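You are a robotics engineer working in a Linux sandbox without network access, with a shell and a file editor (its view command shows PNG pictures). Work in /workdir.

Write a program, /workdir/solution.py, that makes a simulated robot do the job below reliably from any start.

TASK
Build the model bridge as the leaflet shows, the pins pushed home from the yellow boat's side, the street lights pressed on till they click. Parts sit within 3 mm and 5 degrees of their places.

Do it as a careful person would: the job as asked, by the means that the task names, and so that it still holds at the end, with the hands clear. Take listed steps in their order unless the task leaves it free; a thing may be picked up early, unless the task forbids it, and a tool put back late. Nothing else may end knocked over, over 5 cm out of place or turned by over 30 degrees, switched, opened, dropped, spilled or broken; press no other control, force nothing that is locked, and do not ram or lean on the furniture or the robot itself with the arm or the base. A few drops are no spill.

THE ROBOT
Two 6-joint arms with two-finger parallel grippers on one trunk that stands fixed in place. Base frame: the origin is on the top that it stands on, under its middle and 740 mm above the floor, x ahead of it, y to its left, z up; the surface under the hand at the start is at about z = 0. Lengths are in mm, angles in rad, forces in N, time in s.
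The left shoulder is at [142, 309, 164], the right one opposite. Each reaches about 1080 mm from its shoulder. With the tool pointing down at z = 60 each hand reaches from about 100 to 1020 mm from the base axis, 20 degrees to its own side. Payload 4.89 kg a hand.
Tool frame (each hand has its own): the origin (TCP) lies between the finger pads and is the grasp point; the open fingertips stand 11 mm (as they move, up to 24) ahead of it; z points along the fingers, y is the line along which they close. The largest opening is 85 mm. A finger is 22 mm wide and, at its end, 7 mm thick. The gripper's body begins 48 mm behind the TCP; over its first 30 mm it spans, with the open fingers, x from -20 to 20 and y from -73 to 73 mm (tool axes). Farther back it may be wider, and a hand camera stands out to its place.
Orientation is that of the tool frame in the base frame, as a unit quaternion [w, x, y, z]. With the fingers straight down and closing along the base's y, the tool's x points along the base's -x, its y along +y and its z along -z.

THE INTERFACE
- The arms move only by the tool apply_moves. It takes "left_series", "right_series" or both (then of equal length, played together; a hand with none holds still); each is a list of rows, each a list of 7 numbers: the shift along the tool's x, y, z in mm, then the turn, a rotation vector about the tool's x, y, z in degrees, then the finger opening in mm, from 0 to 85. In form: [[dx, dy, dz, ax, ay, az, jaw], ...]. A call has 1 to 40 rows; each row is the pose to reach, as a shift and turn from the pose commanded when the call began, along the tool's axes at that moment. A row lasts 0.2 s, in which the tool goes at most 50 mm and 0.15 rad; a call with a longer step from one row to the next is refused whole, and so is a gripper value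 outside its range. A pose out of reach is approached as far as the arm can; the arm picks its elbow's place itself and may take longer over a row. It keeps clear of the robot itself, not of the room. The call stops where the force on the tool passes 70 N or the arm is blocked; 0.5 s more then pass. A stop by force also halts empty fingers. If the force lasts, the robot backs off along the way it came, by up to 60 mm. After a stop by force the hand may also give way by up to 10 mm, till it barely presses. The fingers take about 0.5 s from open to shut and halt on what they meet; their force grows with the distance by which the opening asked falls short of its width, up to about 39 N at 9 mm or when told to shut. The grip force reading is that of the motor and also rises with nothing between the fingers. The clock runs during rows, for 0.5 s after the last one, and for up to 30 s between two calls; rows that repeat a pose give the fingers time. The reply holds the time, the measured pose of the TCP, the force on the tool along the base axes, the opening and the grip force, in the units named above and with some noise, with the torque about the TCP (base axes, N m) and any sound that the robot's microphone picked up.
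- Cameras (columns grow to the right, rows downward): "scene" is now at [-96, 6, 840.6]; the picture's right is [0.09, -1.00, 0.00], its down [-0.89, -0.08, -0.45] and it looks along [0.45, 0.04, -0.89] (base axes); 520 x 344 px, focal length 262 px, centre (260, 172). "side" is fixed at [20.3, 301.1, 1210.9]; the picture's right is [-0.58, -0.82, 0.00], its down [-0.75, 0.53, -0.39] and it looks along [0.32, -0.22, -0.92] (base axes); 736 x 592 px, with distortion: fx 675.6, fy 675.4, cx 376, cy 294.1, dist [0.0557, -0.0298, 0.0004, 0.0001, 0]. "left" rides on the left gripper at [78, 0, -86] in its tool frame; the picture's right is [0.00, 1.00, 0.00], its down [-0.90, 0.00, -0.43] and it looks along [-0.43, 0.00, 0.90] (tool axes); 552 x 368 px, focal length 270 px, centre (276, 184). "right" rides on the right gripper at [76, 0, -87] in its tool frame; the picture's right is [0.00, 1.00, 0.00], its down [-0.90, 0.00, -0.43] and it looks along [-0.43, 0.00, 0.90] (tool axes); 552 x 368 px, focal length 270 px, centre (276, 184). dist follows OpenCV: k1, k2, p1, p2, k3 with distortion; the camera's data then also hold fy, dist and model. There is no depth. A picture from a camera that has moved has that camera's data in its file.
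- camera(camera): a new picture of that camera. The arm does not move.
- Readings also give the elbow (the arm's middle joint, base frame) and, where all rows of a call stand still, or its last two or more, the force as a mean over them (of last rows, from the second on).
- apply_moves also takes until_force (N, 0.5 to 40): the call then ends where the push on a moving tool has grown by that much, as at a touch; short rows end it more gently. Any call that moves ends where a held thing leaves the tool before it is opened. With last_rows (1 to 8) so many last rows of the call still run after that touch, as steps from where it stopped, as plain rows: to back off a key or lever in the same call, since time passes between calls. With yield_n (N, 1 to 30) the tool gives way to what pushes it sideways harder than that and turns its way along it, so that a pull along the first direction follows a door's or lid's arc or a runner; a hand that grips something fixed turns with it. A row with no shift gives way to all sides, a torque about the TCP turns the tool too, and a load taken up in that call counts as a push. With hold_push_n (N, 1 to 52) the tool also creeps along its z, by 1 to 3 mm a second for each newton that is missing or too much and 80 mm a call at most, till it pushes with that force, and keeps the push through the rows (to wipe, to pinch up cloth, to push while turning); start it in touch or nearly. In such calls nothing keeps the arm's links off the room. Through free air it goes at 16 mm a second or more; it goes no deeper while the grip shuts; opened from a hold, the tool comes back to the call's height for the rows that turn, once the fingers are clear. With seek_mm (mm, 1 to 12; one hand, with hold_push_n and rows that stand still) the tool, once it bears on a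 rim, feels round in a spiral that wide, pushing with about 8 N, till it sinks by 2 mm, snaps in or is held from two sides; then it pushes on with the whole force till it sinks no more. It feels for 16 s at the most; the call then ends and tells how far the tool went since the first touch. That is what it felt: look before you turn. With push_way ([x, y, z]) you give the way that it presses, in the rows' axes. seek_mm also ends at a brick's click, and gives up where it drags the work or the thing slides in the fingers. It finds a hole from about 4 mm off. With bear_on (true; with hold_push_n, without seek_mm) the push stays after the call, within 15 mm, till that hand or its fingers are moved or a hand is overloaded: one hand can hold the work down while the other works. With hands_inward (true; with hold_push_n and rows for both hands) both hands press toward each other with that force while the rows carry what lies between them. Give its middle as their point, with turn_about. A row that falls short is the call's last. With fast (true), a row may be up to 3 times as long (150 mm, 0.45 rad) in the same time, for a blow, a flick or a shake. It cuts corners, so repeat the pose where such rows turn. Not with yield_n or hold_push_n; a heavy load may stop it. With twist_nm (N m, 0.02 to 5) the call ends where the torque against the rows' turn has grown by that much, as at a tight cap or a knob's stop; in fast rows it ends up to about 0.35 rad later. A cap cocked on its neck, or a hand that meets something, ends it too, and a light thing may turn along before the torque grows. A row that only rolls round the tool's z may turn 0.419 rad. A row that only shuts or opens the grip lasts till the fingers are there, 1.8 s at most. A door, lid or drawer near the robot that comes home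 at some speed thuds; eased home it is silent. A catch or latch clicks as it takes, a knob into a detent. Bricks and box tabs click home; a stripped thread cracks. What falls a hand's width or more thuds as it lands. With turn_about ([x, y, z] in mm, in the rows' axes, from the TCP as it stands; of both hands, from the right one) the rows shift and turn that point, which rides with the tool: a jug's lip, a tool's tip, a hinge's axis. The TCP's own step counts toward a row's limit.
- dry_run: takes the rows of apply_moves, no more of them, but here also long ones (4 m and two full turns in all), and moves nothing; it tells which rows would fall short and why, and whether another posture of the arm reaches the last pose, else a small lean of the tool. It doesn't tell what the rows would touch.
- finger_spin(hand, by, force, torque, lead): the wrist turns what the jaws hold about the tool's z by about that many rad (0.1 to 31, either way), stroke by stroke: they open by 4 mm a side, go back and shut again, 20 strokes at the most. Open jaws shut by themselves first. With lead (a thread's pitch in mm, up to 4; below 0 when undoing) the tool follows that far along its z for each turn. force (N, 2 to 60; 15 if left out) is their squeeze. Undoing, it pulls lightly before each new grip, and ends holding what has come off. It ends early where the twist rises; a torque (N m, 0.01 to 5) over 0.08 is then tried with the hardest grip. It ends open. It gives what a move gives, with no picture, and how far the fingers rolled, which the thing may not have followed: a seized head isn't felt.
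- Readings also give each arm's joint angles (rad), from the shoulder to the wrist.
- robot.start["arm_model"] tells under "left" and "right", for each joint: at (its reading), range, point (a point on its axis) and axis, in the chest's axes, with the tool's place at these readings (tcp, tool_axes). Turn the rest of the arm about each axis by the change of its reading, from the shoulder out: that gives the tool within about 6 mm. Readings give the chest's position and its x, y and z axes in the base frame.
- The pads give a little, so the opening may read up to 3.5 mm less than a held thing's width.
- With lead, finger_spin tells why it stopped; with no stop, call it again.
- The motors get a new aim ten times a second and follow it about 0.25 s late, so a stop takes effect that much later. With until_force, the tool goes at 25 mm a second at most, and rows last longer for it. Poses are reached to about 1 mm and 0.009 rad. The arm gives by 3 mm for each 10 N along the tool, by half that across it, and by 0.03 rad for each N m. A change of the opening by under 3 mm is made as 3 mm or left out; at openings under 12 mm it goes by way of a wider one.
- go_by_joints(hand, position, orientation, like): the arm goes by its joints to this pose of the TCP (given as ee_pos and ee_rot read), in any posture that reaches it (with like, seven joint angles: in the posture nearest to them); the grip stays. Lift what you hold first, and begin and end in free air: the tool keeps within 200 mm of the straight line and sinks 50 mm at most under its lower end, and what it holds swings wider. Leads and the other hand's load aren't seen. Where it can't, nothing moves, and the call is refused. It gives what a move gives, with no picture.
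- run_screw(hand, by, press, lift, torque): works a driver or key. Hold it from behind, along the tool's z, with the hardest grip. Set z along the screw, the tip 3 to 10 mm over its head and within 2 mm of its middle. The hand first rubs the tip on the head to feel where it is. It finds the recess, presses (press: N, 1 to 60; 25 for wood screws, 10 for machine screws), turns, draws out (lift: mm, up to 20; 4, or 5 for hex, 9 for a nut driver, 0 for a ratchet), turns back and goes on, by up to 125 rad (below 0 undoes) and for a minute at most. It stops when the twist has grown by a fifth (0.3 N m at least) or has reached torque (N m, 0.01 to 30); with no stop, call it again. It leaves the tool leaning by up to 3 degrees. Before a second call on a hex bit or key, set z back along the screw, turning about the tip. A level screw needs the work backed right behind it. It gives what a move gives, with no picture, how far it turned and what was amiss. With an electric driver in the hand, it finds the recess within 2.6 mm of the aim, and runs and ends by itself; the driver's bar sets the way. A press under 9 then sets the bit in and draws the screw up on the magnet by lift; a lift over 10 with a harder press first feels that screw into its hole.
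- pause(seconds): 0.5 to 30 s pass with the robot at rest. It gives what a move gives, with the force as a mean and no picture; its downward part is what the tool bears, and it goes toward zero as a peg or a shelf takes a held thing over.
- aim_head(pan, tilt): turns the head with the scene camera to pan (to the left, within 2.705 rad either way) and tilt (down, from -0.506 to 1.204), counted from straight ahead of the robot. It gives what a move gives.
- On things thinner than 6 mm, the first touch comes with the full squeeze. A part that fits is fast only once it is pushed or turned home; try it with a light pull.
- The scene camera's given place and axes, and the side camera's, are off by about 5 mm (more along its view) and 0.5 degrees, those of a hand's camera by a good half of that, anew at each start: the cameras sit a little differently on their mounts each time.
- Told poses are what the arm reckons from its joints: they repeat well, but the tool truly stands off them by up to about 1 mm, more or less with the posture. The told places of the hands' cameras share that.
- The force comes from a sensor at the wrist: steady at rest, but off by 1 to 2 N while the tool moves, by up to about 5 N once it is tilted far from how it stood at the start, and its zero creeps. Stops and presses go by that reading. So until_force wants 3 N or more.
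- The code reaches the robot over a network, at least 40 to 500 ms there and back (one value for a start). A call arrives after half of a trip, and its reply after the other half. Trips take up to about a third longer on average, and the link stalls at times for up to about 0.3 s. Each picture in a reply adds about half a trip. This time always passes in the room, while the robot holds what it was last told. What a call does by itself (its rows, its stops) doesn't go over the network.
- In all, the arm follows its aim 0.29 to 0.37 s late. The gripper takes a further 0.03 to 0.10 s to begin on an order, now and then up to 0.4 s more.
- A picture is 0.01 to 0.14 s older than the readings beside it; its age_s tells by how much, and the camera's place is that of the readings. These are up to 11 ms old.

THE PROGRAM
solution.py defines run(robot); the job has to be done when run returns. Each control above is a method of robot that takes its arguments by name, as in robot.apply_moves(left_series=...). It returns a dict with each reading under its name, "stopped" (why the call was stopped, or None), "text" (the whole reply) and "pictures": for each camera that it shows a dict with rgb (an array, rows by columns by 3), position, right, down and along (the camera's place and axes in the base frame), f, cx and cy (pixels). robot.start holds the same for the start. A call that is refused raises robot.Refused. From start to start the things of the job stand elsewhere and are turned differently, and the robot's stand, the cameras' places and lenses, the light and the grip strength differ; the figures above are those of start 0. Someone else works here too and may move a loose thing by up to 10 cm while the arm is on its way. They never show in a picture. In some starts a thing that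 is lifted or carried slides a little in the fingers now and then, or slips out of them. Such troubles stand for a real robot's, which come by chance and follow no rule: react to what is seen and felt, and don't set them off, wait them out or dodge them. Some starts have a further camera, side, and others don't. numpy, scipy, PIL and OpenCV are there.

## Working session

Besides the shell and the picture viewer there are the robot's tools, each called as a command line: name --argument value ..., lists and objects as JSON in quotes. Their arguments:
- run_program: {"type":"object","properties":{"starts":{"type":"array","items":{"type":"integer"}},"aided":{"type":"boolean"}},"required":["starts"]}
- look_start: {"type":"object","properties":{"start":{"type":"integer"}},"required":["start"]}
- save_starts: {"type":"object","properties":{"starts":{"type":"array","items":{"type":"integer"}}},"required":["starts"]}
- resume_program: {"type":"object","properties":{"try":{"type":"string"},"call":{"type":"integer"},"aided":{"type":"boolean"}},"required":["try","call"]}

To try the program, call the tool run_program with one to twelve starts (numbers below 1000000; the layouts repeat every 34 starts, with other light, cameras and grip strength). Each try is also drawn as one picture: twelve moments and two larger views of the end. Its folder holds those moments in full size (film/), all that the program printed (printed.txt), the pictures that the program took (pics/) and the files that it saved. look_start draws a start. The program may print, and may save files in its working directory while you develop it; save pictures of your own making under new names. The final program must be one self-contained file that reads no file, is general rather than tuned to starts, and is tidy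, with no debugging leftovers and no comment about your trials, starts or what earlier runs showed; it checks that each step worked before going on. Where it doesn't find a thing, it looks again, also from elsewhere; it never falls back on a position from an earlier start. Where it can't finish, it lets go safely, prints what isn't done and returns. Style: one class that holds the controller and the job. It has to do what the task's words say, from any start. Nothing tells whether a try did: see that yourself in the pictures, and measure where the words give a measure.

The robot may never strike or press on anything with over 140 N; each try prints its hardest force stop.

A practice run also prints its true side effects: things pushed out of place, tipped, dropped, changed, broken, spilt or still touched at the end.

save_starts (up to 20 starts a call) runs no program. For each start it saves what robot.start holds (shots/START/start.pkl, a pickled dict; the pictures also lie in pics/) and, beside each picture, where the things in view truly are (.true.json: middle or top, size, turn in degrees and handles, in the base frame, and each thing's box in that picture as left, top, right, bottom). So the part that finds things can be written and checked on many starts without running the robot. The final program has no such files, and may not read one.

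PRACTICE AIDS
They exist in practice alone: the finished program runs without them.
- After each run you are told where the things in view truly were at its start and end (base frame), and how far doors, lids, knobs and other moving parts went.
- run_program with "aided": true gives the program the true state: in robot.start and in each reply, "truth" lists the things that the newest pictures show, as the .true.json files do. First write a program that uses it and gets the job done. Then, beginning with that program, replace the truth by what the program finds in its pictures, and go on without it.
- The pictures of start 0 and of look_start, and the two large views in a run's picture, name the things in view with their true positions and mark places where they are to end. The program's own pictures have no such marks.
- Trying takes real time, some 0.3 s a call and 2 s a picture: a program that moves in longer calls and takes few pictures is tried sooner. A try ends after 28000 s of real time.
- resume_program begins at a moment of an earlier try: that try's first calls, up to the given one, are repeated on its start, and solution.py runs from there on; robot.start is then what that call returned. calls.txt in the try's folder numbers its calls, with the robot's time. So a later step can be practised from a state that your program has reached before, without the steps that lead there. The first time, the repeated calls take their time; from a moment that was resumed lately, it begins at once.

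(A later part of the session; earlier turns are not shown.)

```bash
cd /workdir && cat src/d_sight.py src/e_find.py
```

```text
    # ------------------------------------------------------------------------------------- sight

    def look(self, hand):
        picture = self.robot.camera(camera=hand)["pictures"][hand]
        told = pose(*picture["position"])
        axes = np.transpose([picture[axis] for axis in ("right", "down", "along")])
        told[:3, :3] = Rotation.from_matrix(axes).as_matrix()
        self.mounts[hand].append(inverse(self.tool(hand)) @ told)
        return Record(hand=hand, image=picture["rgb"].astype(np.float32), colours=None, f=picture["f"],
                      centre=np.array([picture["cx"], picture["cy"]]) - 0.5, told=told,
                      tool=told @ inverse(np.mean(self.mounts[hand], axis=0)), gap=self.gap(hand),
                      balls=np.vstack([HEAD_POST, self.idle[OTHER[hand]], self.balls(hand)[:FOREARM_BALLS]]))

    def eye(self, view):
        """Where the camera of a view truly stood."""
        return view.told @ self.mount_error[view.hand]

    @staticmethod
    def pixels(view, points):
        """Columns and rows of points that are given in the camera's frame."""
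        return view.f * points[..., :2] / np.maximum(points[..., 2:], 1.0) + view.centre

    def in_sight(self, view, points, apart_from=()):
        """Which points lie in the picture and are not hidden by the robot or by a known thing."""
        eye = self.eye(view)
        spots = self.pixels(view, carry(inverse(eye), points))
        seen = ((spots > 3) & (spots < np.array(view.image.shape[1::-1]) - 4)).all(1)
        origin = eye[:3, 3]
        lengths = np.linalg.norm(points - origin, axis=1)
        rays = (points - origin) / lengths[:, None]

        def passes(centre, radius):
            along = rays @ (centre - origin)
            nearest = np.clip(along, 0, lengths)
            return seen & (np.sum((centre - origin) ** 2) - 2 * nearest * along + nearest ** 2 < radius ** 2)

        for ball in view.balls:
            seen &= ~passes(ball[:3], ball[3] + 4)
        solids = [(gripper_shape(round(view.gap)), view.tool)]
        solids += [(thing.shape, self.pose_in(view, thing)) for thing in self.known(apart_from)]
        for shape, frame in solids:
            near = np.flatnonzero(passes(carry(frame, shape.middle), shape.radius + 2))
            if len(near):
                back = inverse(frame)
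                seen[near[blocked_by(shape, carry(back, origin), carry(back, points[near] - 4 * rays[near]), 1.0)]] = False
        return seen

    @staticmethod
    def pose_in(view, thing):
        return view.tool @ inverse(thing.grasp) if thing.hand == view.hand else thing.pose

    def outline(self, view, thing, frame):
        """The samples of a thing's edges that a view should show if the thing had this pose."""
        shape, edges = thing.shape, thing.shape.edges
        eye = carry(inverse(frame), self.eye(view)[:3, 3])
        rays = eye - edges[:, :3]
        scale = view.f / np.sum(rays ** 2, axis=1)
        first = np.sum(rays * edges[:, 6:9], axis=1) * edges[:, 12] * scale
        second = np.sum(rays * edges[:, 9:12], axis=1) * edges[:, 13] * scale
        edges = edges[(first * second < 0) | ((np.minimum(first, second) > 3.5) & (edges[:, 14] > 0))]
        edges = edges[~blocked_by(shape, eye, edges[:, :3], -0.15)]
        return np.insert(edges[self.in_sight(view, carry(frame, edges[:, :3]), [thing]), :6], 6, thing is self.plate, 1)

    def find_edges(self, view, samples, frame, window):
        """Searches across each edge sample (posed in the camera's frame) for the picture's edges.
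        In a wide search for the plate's print, mere light and shade on wood do not count."""
        points = carry(frame, samples[:, :3])
        spots = self.pixels(view, points)
        along = self.pixels(view, points + samples[:, 3:6] @ frame[:3, :3].T * points[:, 2:] / view.f) - spots
        length, along = np.minimum(np.linalg.norm(along, axis=1), 1), unit(along)
        across = along[:, ::-1] * (-1, 1)
        steps = np.arange(-2 * window - 3, 2 * window + 4) / 2
        grid = spots[:, None] + steps[:, None] * across[:, None]
        profile = sum(cv2.remap(view.image, (grid + shift * along[:, None]).astype(np.float32), None, cv2.INTER_CUBIC,
                                borderMode=cv2.BORDER_REPLICATE) for shift in (-1.2, 0, 1.2)) / 3
        if window > 4:
            wood = unit(self.wood[view.hand])
            profile -= samples[:, None, 6:] * (profile @ wood)[..., None] * wood
        slope = np.linalg.norm(profile[:, 4:] + profile[:, 3:-1] - profile[:, 1:-3] - profile[:, :-4], axis=2) / 3
        before, here, after, steps = slope[:, :-2], slope[:, 1:-1], slope[:, 2:], steps[3:-3]
        peaks = np.where((here >= before) & (here > after) & (here > 3), here ** 2 / (here ** 2 + 64), 0)
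        best = np.arange(len(peaks)), (peaks * np.exp(-1.5 * (steps / window) ** 2)).argmax(1)
        bend = np.minimum(before[best] - 2 * here[best] + after[best], -1e-6)
        offset = steps[best[1]] + np.clip(0.25 * (before[best] - after[best]) / bend, -0.25, 0.25)
        gain = np.c_[across, -np.sum(across * points[:, :2], axis=1) / points[:, 2]] * view.f / points[:, 2:]
        levers = gain[:, :, None] * np.c_[samples[:, :3], np.ones(len(samples))][:, None]
        return Record(peaks=peaks, offset=offset, strength=peaks[best], length=length, levers=levers.reshape(-1, 12))

    def best_overlay(self, slopes, peaks, state):
        """The step of a fit that puts the most samples on edges. Slopes are in pixels for each unit of it."""
        window, rows = peaks.shape[1] // 4, np.arange(len(peaks))
        guesses = np.zeros((1, len(state)))
        for width in np.geomspace(window / 2.5, 0.3, 8):
            spread = np.linalg.cholesky(np.linalg.inv(np.eye(len(state)) + slopes.T @ slopes / (len(rows) * width ** 2)))
            guesses = np.vstack([guesses, np.resize(guesses, (300, len(state)))
                                 + self.chance.normal(size=(300, len(state))) @ spread.T])
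            blur = 1.6 + 0.7 * width
            padded = np.pad(peaks, ((0, 0), (int(2 * blur) + 1,) * 2))
            merit = np.max([np.roll(padded, step, axis=1) * np.exp(-0.5 * (step / blur) ** 2)
                            for step in range(-int(2 * blur), int(2 * blur) + 1)], axis=0)
            columns = np.clip(2 * guesses @ slopes.T + merit.shape[1] / 2, 0, merit.shape[1] - 1).astype(int)
            guesses = guesses[np.argsort(0.3 * np.sum((state + guesses) ** 2, axis=1) - merit[rows, columns].sum(1))[:10]]
        return guesses[0]

    def fit(self, sights, poses_for, spreads, windows):
        """Finds the small changes that lay the edge samples of sights, each (view, samples), onto the
        pictures' edges. poses_for(changes) gives each sight's pose in its camera's frame."""
        spreads = np.asarray(spreads, float)
        state = np.zeros(len(spreads))
        used = [index for index, (_, samples) in enumerate(sights) if len(samples) > 3]
        for window in windows if used else ():
            frames = np.array(poses_for(state * spreads))
            rates = np.array([poses_for((state + 1e-3 * step) * spreads) for step in np.eye(len(state))])
            rates = (rates - frames)[:, :, :3].reshape(len(state), -1, 12) / 1e-3
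            found = [self.find_edges(*sights[index], frames[index], window) for index in used]
            slopes = np.vstack([edges.levers @ rates[:, index].T for index, edges in zip(used, found)])
            if window > 4 and len(state) <= 6:
                few = slice(None, None, 1 + len(slopes) // 500)
                peaks = np.vstack([edges.peaks * edges.length[:, None] for edges in found])
                state += self.best_overlay(slopes[few], peaks[few].astype(np.float32), state)
                continue
            offsets, weights = np.hstack([(edges.offset, edges.strength * edges.length) for edges in found])
            step = np.zeros(len(state))
            for tolerance in (window / 2, window / 3, window / 4):
                pulls = slopes.T * weights / (1 + ((slopes @ step - offsets) / tolerance) ** 2) ** 2
                step = np.linalg.solve(np.eye(len(state)) + pulls @ slopes, pulls @ offsets - state)
            state += step
        return state * spreads

    def calibrate(self, views):
        """Fits the mounting errors of both hand cameras to the plate's print and to the open fingers."""
        plate = self.plate

        def moved(change):
            mounts = {hand: self.mount_error[hand] @ twist(change[3 + 6 * side:]) for side, hand in enumerate(HANDS)}
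            return plate.pose @ twist([*change[:2], 0, 0, 0, change[2]]), mounts

        def poses_for(change):
            frame, mounts = moved(change)
            backs = [inverse(view.told @ mounts[view.hand]) for view in views]
            return ([back @ pose(*slack) @ frame for back, slack in zip(backs, change[15:].reshape(-1, 3))]
                    + [back @ view.tool for back, view in zip(backs, views)])

        for pads, windows in (([], (12, 10, 8, 6, 5, 3, 2)), (pad_edges(), (4, 3, 2, 2))):
            sights = [(view, self.outline(view, plate, plate.pose)) for view in views] + [(view, pads) for view in views]
            spreads = [10, 10, 0.05] + [3, 3, 4, 0.006, 0.006, 0.006] * 2 + [0.3] * 3 * len(views)
            plate.pose, self.mount_error = moved(self.fit(sights, poses_for, spreads, windows))

    # ------------------------------------------------------------------------------ finding things

    def learn_wood(self, views):
        """Takes the table's colour, as one camera shows it, for the measure of all other colours."""
        points = lattice((50, 650), (-450, 450), 15).reshape(-1, 3)
        samples = np.vstack([self.read(view, view.image, points[self.in_sight(view, points)]) for view in views])
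        hues = np.diff(np.log(samples + 8), axis=1)
        usual = np.argsort(np.linalg.norm(hues - np.median(hues, axis=0), axis=1))[:len(hues) // 2]
        self.wood[views[0].hand] = np.median(samples[usual], axis=0)

    def find_table(self, views):
        grid = lattice((-200, 1000), (-900, 900), 8)
        wood = sum(self.read(view, self.colours(view)["wood"].astype(int), grid) for view in views)
        wood = cv2.morphologyEx((wood > 0).astype(np.uint8), cv2.MORPH_OPEN, np.ones((5, 5)))
        _, labels, stats, _ = cv2.connectedComponentsWithStats(wood)
        cells = grid[labels == 1 + stats[1:, 4].argmax()]
        self.table = [tuple(np.percentile(cells[:, axis], (0.5, 99.5))) for axis in (0, 1)]

    def read(self, view, layer, points):
        """The values of a picture-sized layer where the points appear; zero outside it."""
        spots = np.rint(self.pixels(view, carry(inverse(self.eye(view)), points))).astype(int)
        inside = ((spots >= 0) & (spots < layer.shape[1::-1])).all(-1)
        values = layer[spots[..., 1] * inside, spots[..., 0] * inside]
        values[~inside] = 0
        return values

    def colours(self, view):
        """For each colour of the kit, where a picture may show it."""
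        if view.colours is None:
            image = cv2.GaussianBlur(view.image, (0, 0), 0.8)
            tone = np.log((image + 8) / (self.wood[view.hand] + 8))
            red, blue, light = tone[..., 0] - tone[..., 1], tone[..., 2] - tone[..., 1], tone.mean(2)
            dull = (abs(red + 0.45 * blue) < 0.15) & (blue < 0.5) & (blue > -0.2)
            plain = dull & (blue - red > 0.14 + 0.3 * np.clip(light, 0, 0.4))
            green = (red < -0.2) & (blue < 0.2) & ~dull
            wood = dull & ~plain
            view.colours = {
                "wood": wood & (blue - red < 0.1), "paper": ~wood, "black": plain & (light < -0.15), "grey": plain & (light < 0.35),
                "white": plain & (light > -0.4), "red": red > 0.3, "yellow": (blue < -0.25) & (abs(red - 0.1) < 0.2),
                "green": green, "print": green | (blue > 0.45) & (red < -0.4),
                "shade": dull & (image[..., 1] < 0.88 * cv2.morphologyEx(image[..., 1], cv2.MORPH_CLOSE, np.ones((11, 11))))}
        return view.colours

    def evidence(self, view, thing):
        """+1 where a picture shows a thing's colour unexplained, -1 where the thing is not, else 0."""
        plain = ("black", "grey", "white", "paper")
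        colour = thing.kind.colour
        alike = plain if colour in plain else (colour, "paper", "print" if colour == "green" else colour)
        hidden, explained = np.zeros((2, *view.image.shape[:2]), np.uint8)
        back = inverse(self.eye(view))
        if colour in plain:
            cells = carry(back, lattice(*self.table, 10).reshape(-1, 3))
            explained[:] = 1
            cv2.fillConvexPoly(explained, cv2.convexHull(self.pixels(view, cells[cells[:, 2] > 30]).astype(np.int32)), 0)
        pieces = [(colour, carry(view.tool, corners)) for _, corners in gripper_shape(round(view.gap)).pieces]
        pieces += [(colour, ball[:3] + ball[3] * BALL) for ball in view.balls]
        pieces += [(tag, carry(self.pose_in(view, other), corners)) for other in self.known([thing])
                   for tag, corners in other.shape.pieces
                   if tag in alike or colour == "shade" or np.ptp(other.shape.corners[:, 2]) > 17 and other is not self.plate]
        for tag, corners in pieces:
            corners = carry(back, corners)
            if corners[:, 2].min() > 0 or corners[:, 2].mean() > 60:
                contour = cv2.convexHull(np.clip(self.pixels(view, corners), -2e4, 2e4).round().astype(np.int32))
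                cv2.fillConvexPoly(explained if tag in alike or colour == "shade" else hidden, contour, 1)
        shown = self.colours(view)[colour]
        return (np.where(shown, 1, hidden - 1.0) * (cv2.dilate(explained, np.ones((5, 5))) == 0)).astype(np.int8)

    def match(self, kind, rest, spots, layers):
        """The pose near some spots in which a resting thing covers most of the evidence in layers."""
        points, normals = carry(rest, kind.probes[:, :3]), kind.probes[:, 3:6] @ rest[:3, :3].T
        size = np.linalg.norm(points[:, :2], axis=1).max()
        planes = np.c_[normals, -np.sum(normals * points, axis=1)].T.astype(np.float32)
        points = np.c_[points, np.ones(len(points))].T.astype(np.float32)
        guesses = np.c_[self.chance.choice(spots[:, :2], 700), self.chance.uniform(0, 2 * np.pi, 700)]
        for spread, kept in zip(np.geomspace(0.3, 0.008, 11), np.geomspace(40, 4, 11).astype(int)):
            frames = np.tile(np.eye(4), (len(guesses), 1, 1))
            frames[:, :3, :3], frames[:, :2, 3] = Rotation.from_rotvec(guesses[:, 2:] * Z).as_matrix(), guesses[:, :2]
            scores = np.zeros(len(guesses))
            for view, layer in layers:
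                seen_from = (inverse(self.eye(view)) @ frames).astype(np.float32)
                x, y, z = (seen_from[:, :3] @ points).swapaxes(0, 1)
                scale = view.f / np.maximum(z, 60)
                columns = np.clip(x * scale + np.float32(view.centre[0] + 1.5), 0, layer.shape[1] + 1).astype(int)
                rows = np.clip(y * scale + np.float32(view.centre[1] + 1.5), 0, layer.shape[0] + 1).astype(int)
                areas = np.maximum(np.linalg.inv(seen_from)[:, :, 3] @ planes, 0) / np.sqrt(x * x + y * y + z * z)
                scores += (np.pad(layer, 1)[rows, columns] * areas) @ kind.probes[:, 6]
            order = np.argsort(-scores)[:kept]
            guesses = np.vstack([guesses[order], self.chance.normal(guesses[np.resize(order, 200)],
                                                                    spread * np.array([size, size, 1.5]))])
        return frames[order[0]] @ rest

    def refine(self, thing, frame, views, spreads=ON_TABLE, passes=((12, 3), (5, 3, 2)), axes=None):
        """The nearby pose in which a thing's edges fit the pictures best. Spreads tell how far it is likely
        to be off along and about some axes; these are the base's, at the thing's focus, unless given."""
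        axes = pose(*carry(frame, thing.kind.focus)) if axes is None else axes
        backs = np.array([inverse(self.eye(view)) @ axes for view in views])
        for windows in passes:
            sights, local = [(view, self.outline(view, thing, frame)) for view in views], inverse(axes) @ frame
            frame = axes @ twist(self.fit(sights, lambda by: backs @ twist(by) @ local, spreads, windows)) @ local
        return frame

    def colour_share(self, thing, frame, views):
        """The share of a thing's visible skin that shows its colour, and how much of it is visible."""
        probes = thing.kind.probes
        points, normals = carry(frame, probes[:, :3]), probes[:, 3:6] @ frame[:3, :3].T
        right = visible = 0.0
        for view in views:
            facing = np.maximum(np.sum(unit(self.eye(view)[:3, 3] - points) * normals, axis=1), 0)
            facing *= np.abs(probes[:, 6])
            weights = facing * self.in_sight(view, points, [thing]) / (facing.sum() + 1e-9)
            right += weights @ (self.read(view, self.colours(view)[thing.kind.colour], points) == (probes[:, 6] > 0))
            visible += weights.sum()
        return right / (visible + 1e-9), visible

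    def edge_share(self, thing, frame, views):
        """The share of a thing's visible outline that lies on edges of the pictures."""
        hits, total = 0.0, 3.0
        for view in views:
            samples = self.outline(view, thing, frame)
            if len(samples):
                edges = self.find_edges(view, samples, inverse(self.eye(view)) @ frame, 4)
                hits += edges.length @ (edges.strength / (1 + (edges.offset / 1.3) ** 4))
                total += edges.length.sum()
        return hits / total

    def mark_share(self, thing, frame, views):
        """How well the pictures show the mark that tells which way round a thing is."""
        if thing.kind.mark is None:
            return 1.0
        points = carry(frame, thing.kind.marks)
        hits = [self.read(view, self.colours(view)[thing.kind.mark], points[self.in_sight(view, points, [thing])])
                for view in views]
        return min(1.0, 0.5 + np.concatenate([[0.5], *hits]).mean())

    def search(self, thing, views):
        """Looks for a thing all over the table; gives how well the best pose fits, and that pose."""
        kind = thing.kind
        layers = [(view, self.evidence(view, thing)) for view in views]
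        best = 0.0, None
        for rest in kind.rests:
            points = carry(rest, kind.probes[:, :3])
            grid = lattice(*np.add(self.table, (12, -12)), 4, np.percentile(points[:, 2], 30))
            votes = np.array([self.read(view, layer, grid) for view, layer in layers])
            share = ((votes > 0).sum(0) / (np.abs(votes).sum(0) + 0.5)).astype(np.float32)
            width = np.sqrt(ConvexHull(points[:, :2]).volume)
            density = cv2.GaussianBlur(share ** 2, (0, 0), width / 14)
            for _ in range(9):
                peak = np.unravel_index(density.argmax(), density.shape)
                if density[peak] < 0.03:
                    break
                around = np.linalg.norm(grid - grid[peak], axis=2) < 0.6 * width + 8
                density[around] = 0
                around &= share >= 0.6 * share[around].max()
                spots, support = grid[around], (votes[:, around] != 0).mean(1)
                support /= [np.linalg.norm(view.told[:3, 3] - spots.mean(0)) for view in views]
                chosen = [layers[index] for index in np.argsort(-support)[:5 + int(width / 50)] if support[index] > 0.1 * support.max()]
                near = [view for view, _ in chosen]
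                frame = self.match(kind, rest, spots, chosen)
                if self.colour_share(thing, frame, near)[0] < 0.5:
                    continue
                frame = max((nudged(frame, kind.focus, [0, 0, 0, 0, 0, np.radians(turn)]) for turn in kind.lookalikes),
                            key=lambda way: self.edge_share(thing, way, near[:3]) * self.mark_share(thing, way, near))
                frame = self.refine(thing, frame, near, passes=((8 + int(width / 25), 3), (5, 3, 2)))
                score = self.colour_share(thing, frame, near)[0] * self.edge_share(thing, frame, near)
                score *= self.mark_share(thing, frame, near)
                best = max(best, (score, frame), key=lambda found: found[0])
                if score > 0.65:
                    break
        return best

    def fits(self, thing, frame, views):
        return self.colour_share(thing, frame, views)[0] * self.edge_share(thing, frame, views)

    def missing(self):
        return [thing for thing in self.things if thing.pose is None and thing is not self.rack]

    def locate(self, views):
        """Looks for every thing whose place is not known, the large ones first."""
        for thing in sorted(self.missing(), key=lambda thing: (thing is self.cradle, -np.ptp(thing.kind.probes[:, :3]))):
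            score, frame = self.search(thing, views)
            if thing is self.plate and score > 0.25:
                self.move_bridge(frame)
            elif score > 0.42:
                thing.pose = frame
            racked = [part.pose for part in self.known() if part.kind.name == "truss" and abs(part.pose[2, 3] - 8) < 2]
            if thing.kind.name == "truss" and len(racked) == 2:
                self.rack.pose = racked[0] @ pose((inverse(racked[0]) @ racked[1])[0, 3] / 2, 0, -8)

    def survey(self, turn=0):
        """Pictures of the whole table from both hands."""
        views = []
        for hand in HANDS:
            self.use(hand)
            for x, y, z, facing in SURVEY:
                with suppress(RuntimeError):
                    self.travel(hand, overhead(hand, x, y, z, facing + turn))
                    views.append(self.look(hand))
        return views

    def look_round(self, point, count=3):
        """Pictures of one spot from several sides."""
        hand = min(HANDS, key=lambda hand: np.linalg.norm(self.tool(hand)[:3, 3] - point))
        self.use(hand)
        choices = [(turn, pose(*point, rz=turn) @ pose(ry=180 - tilt) @ pose(40, 0, -230 - 2 * tilt))
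                   for tilt in (0, 25) for turn in range(0, 360, 30)]
        choices.sort(key=lambda choice: angle_of(inverse(self.tool(hand)) @ choice[1]) + 40 * choice[1][2, 2])
        views, turns = [], []
        for turn, tool in choices:
            fresh = all(abs((turn - other + 180) % 360 - 180) >= 60 for other in turns)
            if fresh and len(views) < count and self.room(hand, tool[None], 85)[0] > 15:
                with suppress(RuntimeError):
                    self.travel(hand, tool)
                    if self.held(hand) is None and self.jaw[hand] < 85:
                        self.set_jaw(hand, 85)
                    views.append(self.look(hand))
                    turns.append(turn)
        return views

    def find_again(self, things):
        """Finds things that are not where they were: first near that place, then all over the table."""
        spots = thinned(np.array([carry(thing.pose, thing.kind.focus) * (1, 1, 0) for thing in things]), 150)
        views = [view for spot in spots for view in self.look_round(spot)]
        lost = [(thing, thing.pose) for thing in [*things, *self.gone(views)]]
        for thing, _ in lost:
            thing.pose = thing.place = None
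        self.move_bridge(self.plate.pose)
        self.locate(views)
        if any(thing.pose is None for thing, _ in lost):
            self.locate(views + self.survey())
        for thing, before in lost:
            thing.hard_to_see = thing.pose is not None and np.linalg.norm((thing.pose - before)[:3, 3]) < 4

    def gone(self, views):
        """The loose parts that the pictures should show, but do not."""
        result = []
        for part in self.loose():
            near = [view for view in views if np.linalg.norm((view.told - part.pose)[:3, 3]) < 1.25 * view.told[2, 3] + 40]
            if part.hand is None and self.colour_share(part, part.pose, near)[1] > 0.5:
                frame = self.refine(part, part.pose, near, passes=[(3, 2)])
                if self.fits(part, frame, near) < (0.1 if part.hard_to_see else 0.35):
                    result.append(part)
        return result

    def measure_grip(self, part, view):
        """Measures how a part sits in the fingers, in which it may have slid or turned."""
        pads = view.tool @ pose(z=fingertip(view.gap) - 8)
        expected = view.tool @ inverse(part.grasp)
        best = self.refine(part, expected, [view], (0.6, 0.1, 0.15, 0.002, 0.004, 0.002), [(3, 2)], pads)
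        score = self.fits(part, best, [view]) + 0.08
        for turn in (0, -12, 12, -25, 25, -40, 40, -60, 60, -85, 85):
            start = pads @ pose(ry=turn) @ inverse(pads) @ expected
            slid = self.refine(part, start, [view], (5, 0.1, 5, 0.002, 0.1, 0.002), ((24, 5), (8, 3, 2)), pads)
            score, best = max((score, best), (self.fits(part, slid, [view]), slid), key=lambda found: found[0])
            if score > 0.6:
                break
        if score > 0.35:
            part.grasp = inverse(best) @ view.tool

    def move_bridge(self, frame):
        self.plate.pose = frame
        for part in self.parts:
            if part.place is not None:
                part.pose = None if frame is None else frame @ part.place

    def measure_bridge(self, views):
        """Measures the pose of the plate, which may have slid, as the hand now sees it."""
        before = self.plate.pose
        for window in (6, 25, 60):
            frame = self.refine(self.plate, before, views, (window / 2, window / 2, 0, 0, 0, window / 500), [(window, 3)])
            self.move_bridge(frame)
            if self.fits(self.plate, frame, views) > 0.45:
                return self.refine(self.plate, frame, views, (1, 1, 0.15, 0, 0, 0.005), [(3, 2)])
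        self.move_bridge(before)
        self.find_again([self.plate])
        raise RuntimeError("the base plate was not where it had been")
```

```bash
cd /workdir && cat src/f_job.py src/z_dev.py
```

```text
    # ------------------------------------------------------------------------------------ planning

    @staticmethod
    def strain(hand, tools):
        """How awkward tool poses are for an arm."""
        lean = np.degrees(np.arccos(np.clip(-tools[:, 2, 2], -1, 1)))
        stretch = np.maximum(np.linalg.norm(tools[:, :3, 3] - shoulder(hand), axis=1) - 550, 0)
        return np.nan_to_num((lean / 30) ** 2 + stretch / 250 + (posture(hand, tools)[:, 5] / 3.5) ** 4, nan=np.inf)

    def hand_room(self, hand, part, tool, width, path):
        """The room that the hand has to take or leave a part that moves along a path, and the best opening."""
        closed = self.room(hand, np.array([pose(*path * share) @ tool for share in (0, 0.3, 0.6, 1)]), width,
                           apart_from=[part]).min()
        best = -np.inf, width
        for opening in (width + 16, width + 9):
            if closed > 0 and best[0] < min(closed, 5):
                tools = np.array([tool @ pose(z=-back) for back in (0, 15, 30, HOVER, 75)])
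                best = max(best, (min(closed, self.room(hand, tools, opening, apart_from=[part]).min()), opening))
        return best

    def plan(self, parts, goals, path):
        """The easiest transfer of one of these parts to one of these goals, reached along a path; or None."""
        kind = parts[0].kind
        holder = parts[0].hand
        grasps = [Record(frame=parts[0].grasp, width=parts[0].width, cost=0)] if holder else kind.grasps
        frames = np.array([grasp.frame for grasp in grasps])
        goals = [goal @ twin for goal in goals for twin in kind.twins]
        ends = np.array([goal @ frames for goal in goals])
        costs = np.zeros((2, len(parts), *ends.shape[:2])) + [grasp.cost for grasp in grasps]
        for side, hand in enumerate(HANDS):
            costs[side] += self.strain(hand, ends.reshape(-1, 4, 4)).reshape(ends.shape[:2])
            for index, part in enumerate(parts):
                starts = part.pose @ frames
                costs[side, index] += np.linalg.norm((ends - starts)[..., 3], axis=2) / 400
                costs[side, index] += (0 if hand == holder else np.inf) if holder else self.strain(hand, starts)
                for failed_hand, tool in part.failed:
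                    for tools in (starts, ends):
                        alike = np.abs((tools - tool) * (1, 1, 1, 0.01)).max(axis=(-1, -2)) < 0.2
                        costs[side, index] += 6 * alike * (failed_hand == hand)
        rooms, best = {}, None

        def room(hand, part, tool, width, path):
            key = hand, width, *np.rint(tool[:3] * (20, 20, 20, 1)).ravel()
            if key not in rooms:
                rooms[key] = self.hand_room(hand, part, tool, width, path)
            return rooms[key]

        for side, index, goal, grasp in zip(*np.unravel_index(np.argsort(costs, axis=None), costs.shape)):
            cost, hand, part, width = costs[side, index, goal, grasp], HANDS[side], parts[index], grasps[grasp].width
            if cost >= (best.cost if best else np.inf):
                break
            take = (30, width) if holder else room(hand, part, part.pose @ frames[grasp], width, LIFT * Z)
            leave = room(hand, part, ends[goal, grasp], width, path) if take[0] > 1 else take
            cost += sum(0.5 * max(0, 8 - space) for space, _ in (take, leave))
            if leave[0] > 1 and (best is None or cost < best.cost):
                best = Record(cost=cost, hand=hand, part=part, grasp=frames[grasp], width=width, goal=goals[goal],
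                              opening=take[1], release=leave[1], room=(take[0], leave[0]), place=None)
        return best

    def plan_fitting(self, parts):
        kind, plate = parts[0].kind, self.plate.pose
        job = self.plan(parts, plate @ self.free_places(kind), plate[:3, :3] @ kind.way * -(kind.lead + 12))
        if job:
            job.place = inverse(plate) @ job.goal
        return job

    def free_spots(self, part):
        """A few spots on the table, in easy reach, with the most space for setting a part down."""
        spots = lattice((130, 620), np.add(self.table[1], (110, -110)), 20, 5).reshape(-1, 3)
        space = np.min([distance_to(thing.shape, carry(inverse(thing.pose), spots)) for thing in self.known([part])]
                       + [np.linalg.norm((spots - shoulder(hand))[:, :2], axis=1) - 200 for hand in HANDS]
                       + [np.linalg.norm(spots, axis=1) - 90], axis=0)
        merit = np.minimum(space, part.shape.radius + 45) - 0.03 * np.linalg.norm(spots - part.pose[:3, 3], axis=1)
        for _ in range(3):
            spot = spots[merit.argmax()]
            merit[np.linalg.norm(spots - spot, axis=1) < 120] = -np.inf
            yield pose(*spot[:2])

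    def resting_places(self, part, rests):
        outline = thinned(np.vstack([part.shape.corners, part.shape.edges[:, :3], part.shape.skin[:, :3]]), 8)
        frames = [spot @ pose(rz=turn) @ rest for spot in self.free_spots(part) for turn in range(0, 360, 45)
                  for rest in rests]
        return [frame for frame in frames if all(
            distance_to(thing.shape, carry(inverse(thing.pose) @ frame, outline)).min() > 10 for thing in self.known([part]))]

    def plan_detour(self, part):
        """A transfer to a free spot from which a part is easy to fit, or None."""
        start, onward = part.pose, []
        for part.pose in self.resting_places(part, part.kind.rests[:1]):
            job = self.plan_fitting([part])
            onward += [(job.cost, part.pose)] if job else []
        part.pose = start
        goals = [frame for cost, frame in onward if cost < min(cost for cost, _ in onward) + 1.5]
        return self.plan([part], goals, LIFT * Z) if goals else None

    def next_job(self, parts):
        """A transfer that fits one of these parts, or else one that makes this possible."""
        job = self.plan_fitting(parts)
        if job is None or min(job.room) < 2:
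            detours = [detour for detour in map(self.plan_detour, parts)
                       if detour and (job is None or min(detour.room) > 3)]
            job = min(detours, key=lambda detour: detour.cost, default=job)
        return job

    # -------------------------------------------------------------------------------------- skills

    def pick(self, job):
        """Takes hold of a part; tells whether all was still as it had been planned for."""
        hand, part = job.hand, job.part
        self.use(hand)
        for above in (150, 0):
            self.travel(hand, part.pose @ job.grasp @ pose(z=-HOVER), above, job.opening)
            view = self.look(hand)
            before, round_part = part.pose, len(part.kind.twins) > 2 and part.pose[2, 2] > 0.9
            part.pose = self.refine(part, before, [view], (*ON_TABLE[:5], 0 if round_part else 0.2))
            gone = self.gone([view])
            if gone or np.linalg.norm((part.pose - before)[:3, 3]) > 5:
                self.find_again([part, *gone])
                return False
        tool = part.pose @ job.grasp
        self.settle(hand, tool @ pose(z=-HOVER + 10))
        if not self.slide(hand, tool, step=5.0, until_force=7):
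            raise RuntimeError(f"the fingers met something on their way to the {part.kind.name}")
        self.settle(hand, tool)
        tool = self.tool(hand)
        self.set_jaw(hand, 0)
        if abs(self.gap(hand) - job.width) > 4:
            raise RuntimeError(f"the fingers did not get hold of the {part.kind.name}")
        off_middle = (inverse(tool) @ part.pose @ job.grasp)[1, 3]
        part.hand, part.width, part.grasp = hand, job.width, inverse(part.pose) @ tool @ pose(y=off_middle)
        return True

    def feel_in(self, hand, goal, way):
        """Moves gently to a goal until the tool is there or stuck; gives how far along a way it is short.
        Only a downward move goes on against some resistance, as the plate would slide away from another."""
        def short():
            return (goal - self.tool(hand))[:3, 3] @ way

        for _ in range(5):
            self.slide(hand, pose(*1.5 * way) @ goal, step=3.0, until_force=4 if way[2] < -0.5 else 3)
            stuck = short()
            if stuck < 1 or way[2] > -0.5:
                break
            self.shift(hand, 2.5 * way, step=1.5, rest=1)
            if stuck - short() < 1:
                break
        return short()

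    def press_on(self, hand):
        """Presses a held part down until it clicks, and tells whether it is fast."""
        for force in (28, 42):
            self.send(hand, [self.aim[hand]] * 8, hold_push_n=force, push_way=(-self.aim[hand][2, :3]).tolist())
            if "click" in self.reading["text"]:
                return True
        return False

    def let_go(self, hand, opening):
        """Eases off any push, opens the fingers and draws them back."""
        push = self.force(hand)[2]
        if push > 4:
            self.shift(hand, Z * push * (0.15 + 0.15 * self.aim[hand][2, 2] ** 2))
        part = self.held(hand)
        if part:
            part.hand, part.pose = None, self.tool(hand) @ inverse(part.grasp)
        self.set_jaw(hand, opening)
        self.slide(hand, self.tool(hand) @ pose(z=-HOVER - 15), step=15.0, rest=2)

    def seat(self, job):
        """Brings a held part to its place, feels it in and lets it go."""
        hand, part, kind, place = job.hand, job.part, job.part.kind, job.place
        entry = kind.slant * unit(place[:3, 3] * (1, 1, 0)) / kind.lead - kind.way

        def measure():
            view = self.look(hand)
            self.measure_grip(part, view)
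            return self.measure_bridge([view])

        def tool_at(short, aside=0 * Z):
            return bridge @ pose(*entry * short + aside) @ place @ part.grasp

        bridge = self.plate.pose
        self.travel(hand, tool_at(kind.lead + 12))
        short = kind.lead
        for aside in FEELERS @ kind.feelers:
            bridge = measure()
            way = bridge[:3, :3] @ kind.way
            if self.hand_room(hand, part, tool_at(0), job.width, -way * kind.lead)[0] < -2:
                self.shift(hand, -way * (kind.lead + 8 - short), step=8.0)
                raise RuntimeError(f"the {kind.name} has slid too far in the fingers")
            self.settle(hand, tool_at(short + 4, aside))
            short = self.feel_in(hand, tool_at(0, aside), way)
            if kind.name == "street light":
                if short < 8 and (self.press_on(hand) or True):
                    break
            elif short < 2:
                bridge = measure()
                short = (tool_at(0) - self.tool(hand))[:3, 3] @ way
                if short < 2:
                    break
            self.shift(hand, -4 * way - np.clip(self.force(hand) @ way, -30, 0) * -0.3 * way, step=4.0, rest=2)
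        else:
            self.shift(hand, -way * (kind.lead + 8 - short), step=8.0)
            raise RuntimeError(f"the {kind.name} did not go into its place")
        self.let_go(hand, job.release)
        part.place = place

    def set_down(self, job):
        hand, part = job.hand, job.part
        self.travel(hand, pose(z=25) @ job.goal @ part.grasp)
        self.measure_grip(part, self.look(hand))
        self.settle(hand, pose(z=10) @ job.goal @ part.grasp)
        self.feel_in(hand, job.goal @ part.grasp, -Z)
        self.let_go(hand, job.release)
        part.pose = pose(*(part.pose - job.goal)[:2, 3]) @ job.goal

    def sits_right(self, part, views):
        """Whether the pictures show a part in its place."""
        frame = self.refine(part, part.pose, views, (1, 1, 0.2, 0.006, 0.006, 0.01), [(5, 3, 2)])
        error = carry(frame, part.shape.middle) - carry(part.pose, part.shape.middle)
        return np.linalg.norm(error) < 3 and self.edge_share(part, frame, views) > 0.45

    def inspect(self, part, views):
        """Checks a fitted part, in doubt from several sides. If it is out of place, it counts as loose again."""
        self.measure_bridge(views)
        if self.sits_right(part, views):
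            return
        views = self.look_round(part.pose[:3, 3])
        self.measure_bridge(views)
        if self.sits_right(part, views):
            return
        part.place, part.pose = None, self.refine(part, part.pose, views, ANYHOW)
        if self.fits(part, part.pose, views) < 0.5:
            self.find_again([part])

    # ------------------------------------------------------------------------------------- the job

    def get_ready(self):
        for hand in HANDS:
            self.shift(hand, max(0, 360 - self.tool(hand)[2, 3]) * Z)
            self.idle[hand] = self.balls(hand)
        for hand in HANDS:
            self.park(hand)
        views = self.survey()
        for hand in HANDS:
            self.learn_wood([view for view in views if view.hand == hand])
        self.find_table(views)
        self.plate.pose = self.search(self.plate, views)[1]
        self.calibrate(views)
        self.locate(views)
        if self.missing():
            self.locate(views + self.survey(turn=45))

    def free_places(self, kind):
        taken = [part.place[:3, 3] for part in self.parts if part.kind is kind and part.place is not None]
        return [place for place in kind.places if all(np.linalg.norm(place[:3, 3] - spot) > 10 for spot in taken)]

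    def carry_out(self, job):
        if self.pick(job):
            self.shift(job.hand, LIFT * Z, step=12.0)
            if job.place is None:
                self.set_down(job)
            else:
                self.seat(job)
                self.inspect(job.part, [self.look(job.hand)])

    def recover(self, job):
        """After a setback, leaves the hand empty and clear and the part at a known place."""
        hand, part = job.hand, job.part
        part.failed.append((hand, self.tool(hand)))
        with suppress(RuntimeError):
            back = part.hand and self.plan([part], self.resting_places(part, part.kind.rests[:1]), LIFT * Z)
            if back:
                return self.set_down(back)
        with suppress(RuntimeError):
            self.let_go(hand, job.opening)
        if part.place is None and part.pose is not None:
            self.find_again([part])

    def work_on(self, kind):
        """Takes one step toward fitting the parts of a kind."""
        parts = [part for part in self.loose() if part.kind is kind]
        job = self.next_job(parts) if parts else None
        if job is None:
            self.locate(self.survey(turn=self.chance.uniform(-60, 60)))
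            raise RuntimeError(f"no {kind.name} was found that can be fitted")
        try:
            self.carry_out(job)
        except RuntimeError:
            self.recover(job)
            raise

    def build(self):
        self.get_ready()
        setbacks = 0
        for _ in range(40):
            kind = next((kind for kind in self.kit if self.free_places(kind)), None)
            if kind is None or setbacks > 3:
                break
            try:
                self.work_on(kind)
            except RuntimeError as setback:
                setbacks += 1
                print(f"Setback: {setback}.")
        for hand in HANDS:
            self.park(hand)


def run(robot):
    BridgeBuilder(robot).build()


# ======================= development shim (not part of the final program)
import pickle, time, traceback, sys, base64, copy
np.set_printoptions(suppress=True, precision=1, linewidth=200)
RESUME = None
STOP_AFTER = None
def brief(T):
    return f"{T[:3,3].round(1)}{np.degrees(Rotation.from_matrix(T[:3,:3]).as_euler('xyz')).round(1)}"
def small(T):
    return f"{T[:3,3].round(1)}{np.degrees(turn_of(T)).round(1)}"
class Spy:
    def __init__(s, robot):
        s.robot, s.start, s.Refused, s.n, s.truth, s.log, s.t = robot, robot.start, robot.Refused, 0, [], [], 0
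    def __getattr__(s, name):
        def call(**k):
            s.n += 1
            r = getattr(s.robot, name)(**k)
            s.t = r.get('time_s', s.t)
            s.log.append((s.n, name, k, {a: b for a, b in r.items() if a != 'pictures'}))
            if name == 'camera': s.truth = r.get('truth') or []
            extra = [l for l in r['text'].split('\n') if l.strip() and not l.startswith(('left_', 'right_', 'time_s', 'chest', 'head pan'))]
            extra = [l for l in extra if 'joints allow' not in l and 'changed by as much' not in l]
            if name != 'camera' and extra: print('   !', s.n, extra)
            return r
        return call
def state_of(b):
    return copy.deepcopy(dict(things=[{k: v for k, v in vars(t).items() if k not in ('kind', 'shape')} for t in b.things],
        **{k: v for k, v in vars(b).items() if k in ('aim', 'jaw', 'idle', 'mounts', 'mount_error', 'wood', 'table')}))
def set_state(b, st):
    st = copy.deepcopy(st)
    for t, d in zip(b.things, st.pop('things')): vars(t).update(d)
    vars(b).update(st)
class Dev(BridgeBuilder):
    def __init__(s, robot):
        super().__init__(robot); s.views_, s.marks_, s.jobs_ = [], {}, 0
    def say(s, *a): print(f'[{s.robot.n} t{s.robot.t:.0f} c{time.process_time():.0f}]', *a, flush=True)
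    def err(s, part, frame=None):
        frame = part.pose if frame is None else frame
        c = carry(frame, part.shape.middle)
        L = [t for t in s.robot.truth if t['name'].split()[-1] == part.kind.name.split()[-1]]
        if not L: return ''
        t = min(L, key=lambda t: np.linalg.norm(t['centre'] - c))
        yaw = np.degrees(np.arctan2(frame[1, 0], frame[0, 0]))
        return f"true-est {(t['centre'] - c).round(1)} yaw {(t['yaw'] - yaw + 45) % 90 - 45:.1f} tilt {t.get('tilt')}"
    def look(s, hand):
        v = super().look(hand)
        s.views_.append((s.robot.n, sys._getframe(1).f_code.co_name, {k: x for k, x in vars(v).items() if k != 'image'}, state_of(s), s.robot.truth))
        return v
    def get_ready(s):
        if RESUME: return set_state(s, pickle.loads(base64.b64decode(RESUME)))
        super().get_ready()
        s.say('ready; missing', [t.kind.name for t in s.missing()], 'plate', brief(s.plate.pose), 'table', np.array(s.table).ravel())
    def search(s, thing, views, *a, **k):
        r = super().search(thing, views, *a, **k)
        if r[0] < 0.6 or s.jobs_: s.say('  search', thing.kind.name, round(r[0], 2), r[1] is not None and brief(r[1]))
        return r
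    def next_job(s, parts):
        s.jobs_ += 1
        if STOP_AFTER and s.jobs_ > STOP_AFTER: raise KeyboardInterrupt
        if s.robot.log and s.robot.log[-1][1] == 'camera': s.reading = s.robot.pause(seconds=0.5)
        s.marks_[s.robot.n] = state_of(s)
        j = super().next_job(parts)
        s.say('JOB', j and f"{j.part.kind.name} {j.hand} from {brief(j.part.pose)} to {'place' + brief(j.place) if j.place is not None else 'table' + brief(j.goal)} grasp {brief(j.grasp)} room {np.round(j.room)}")
        return j
    def pick(s, job):
        before = job.part.pose
        r = super().pick(job)
        s.say('  picked', r, 'moved', job.part.pose is not None and small(inverse(before) @ job.part.pose), r and s.err(job.part), 'gap', s.gap(job.hand))
        return r
    def find_again(s, things):
        s.say('  FIND AGAIN', [(t.kind.name, t.pose is not None and t.pose[:3, 3]) for t in things])
        return super().find_again(things)
    def measure_grip(s, part, view):
        before = part.grasp
        r = super().measure_grip(part, view)
        s.say('  grip', small(before @ inverse(part.grasp)), s.err(part, view.tool @ inverse(part.grasp)), 'fits', round(s.fits(part, view.tool @ inverse(part.grasp), [view]), 2))
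        return r
    def measure_bridge(s, *a, **k):
        before = s.plate.pose
        r = super().measure_bridge(*a, **k)
        s.say('  bridge', small(inverse(before) @ r))
        return r
    def feel_in(s, hand, *a, **k):
        r = super().feel_in(hand, *a, **k); s.say('  feel short', round(r, 1), 'F', s.force(hand)); return r
    def press_on(s, hand, *a, **k):
        before = s.tool(hand)
        r = super().press_on(hand, *a, **k); s.say('  press went', (s.tool(hand) - before)[:3, 3], 'F', s.force(hand), r); return r
    def sits_right(s, part, views):
        r = super().sits_right(part, views)
        f = s.refine(part, part.pose, views, (1, 1, 0.2, 0.006, 0.006, 0.01), [(5, 3, 2)])
        s.say('  sits', r, part.kind.name, small(inverse(part.pose) @ f), round(s.edge_share(part, f, views), 2), s.err(part))
        return r
def run(robot):
    b = Dev(Spy(robot))
    try: b.build()
    except BaseException: traceback.print_exc(file=sys.stdout)
    b.say('END')
    pickle.dump(dict(views=b.views_, marks=b.marks_, log=b.robot.log), open('log.pkl', 'wb'))
    print(' ' * 2500)
```

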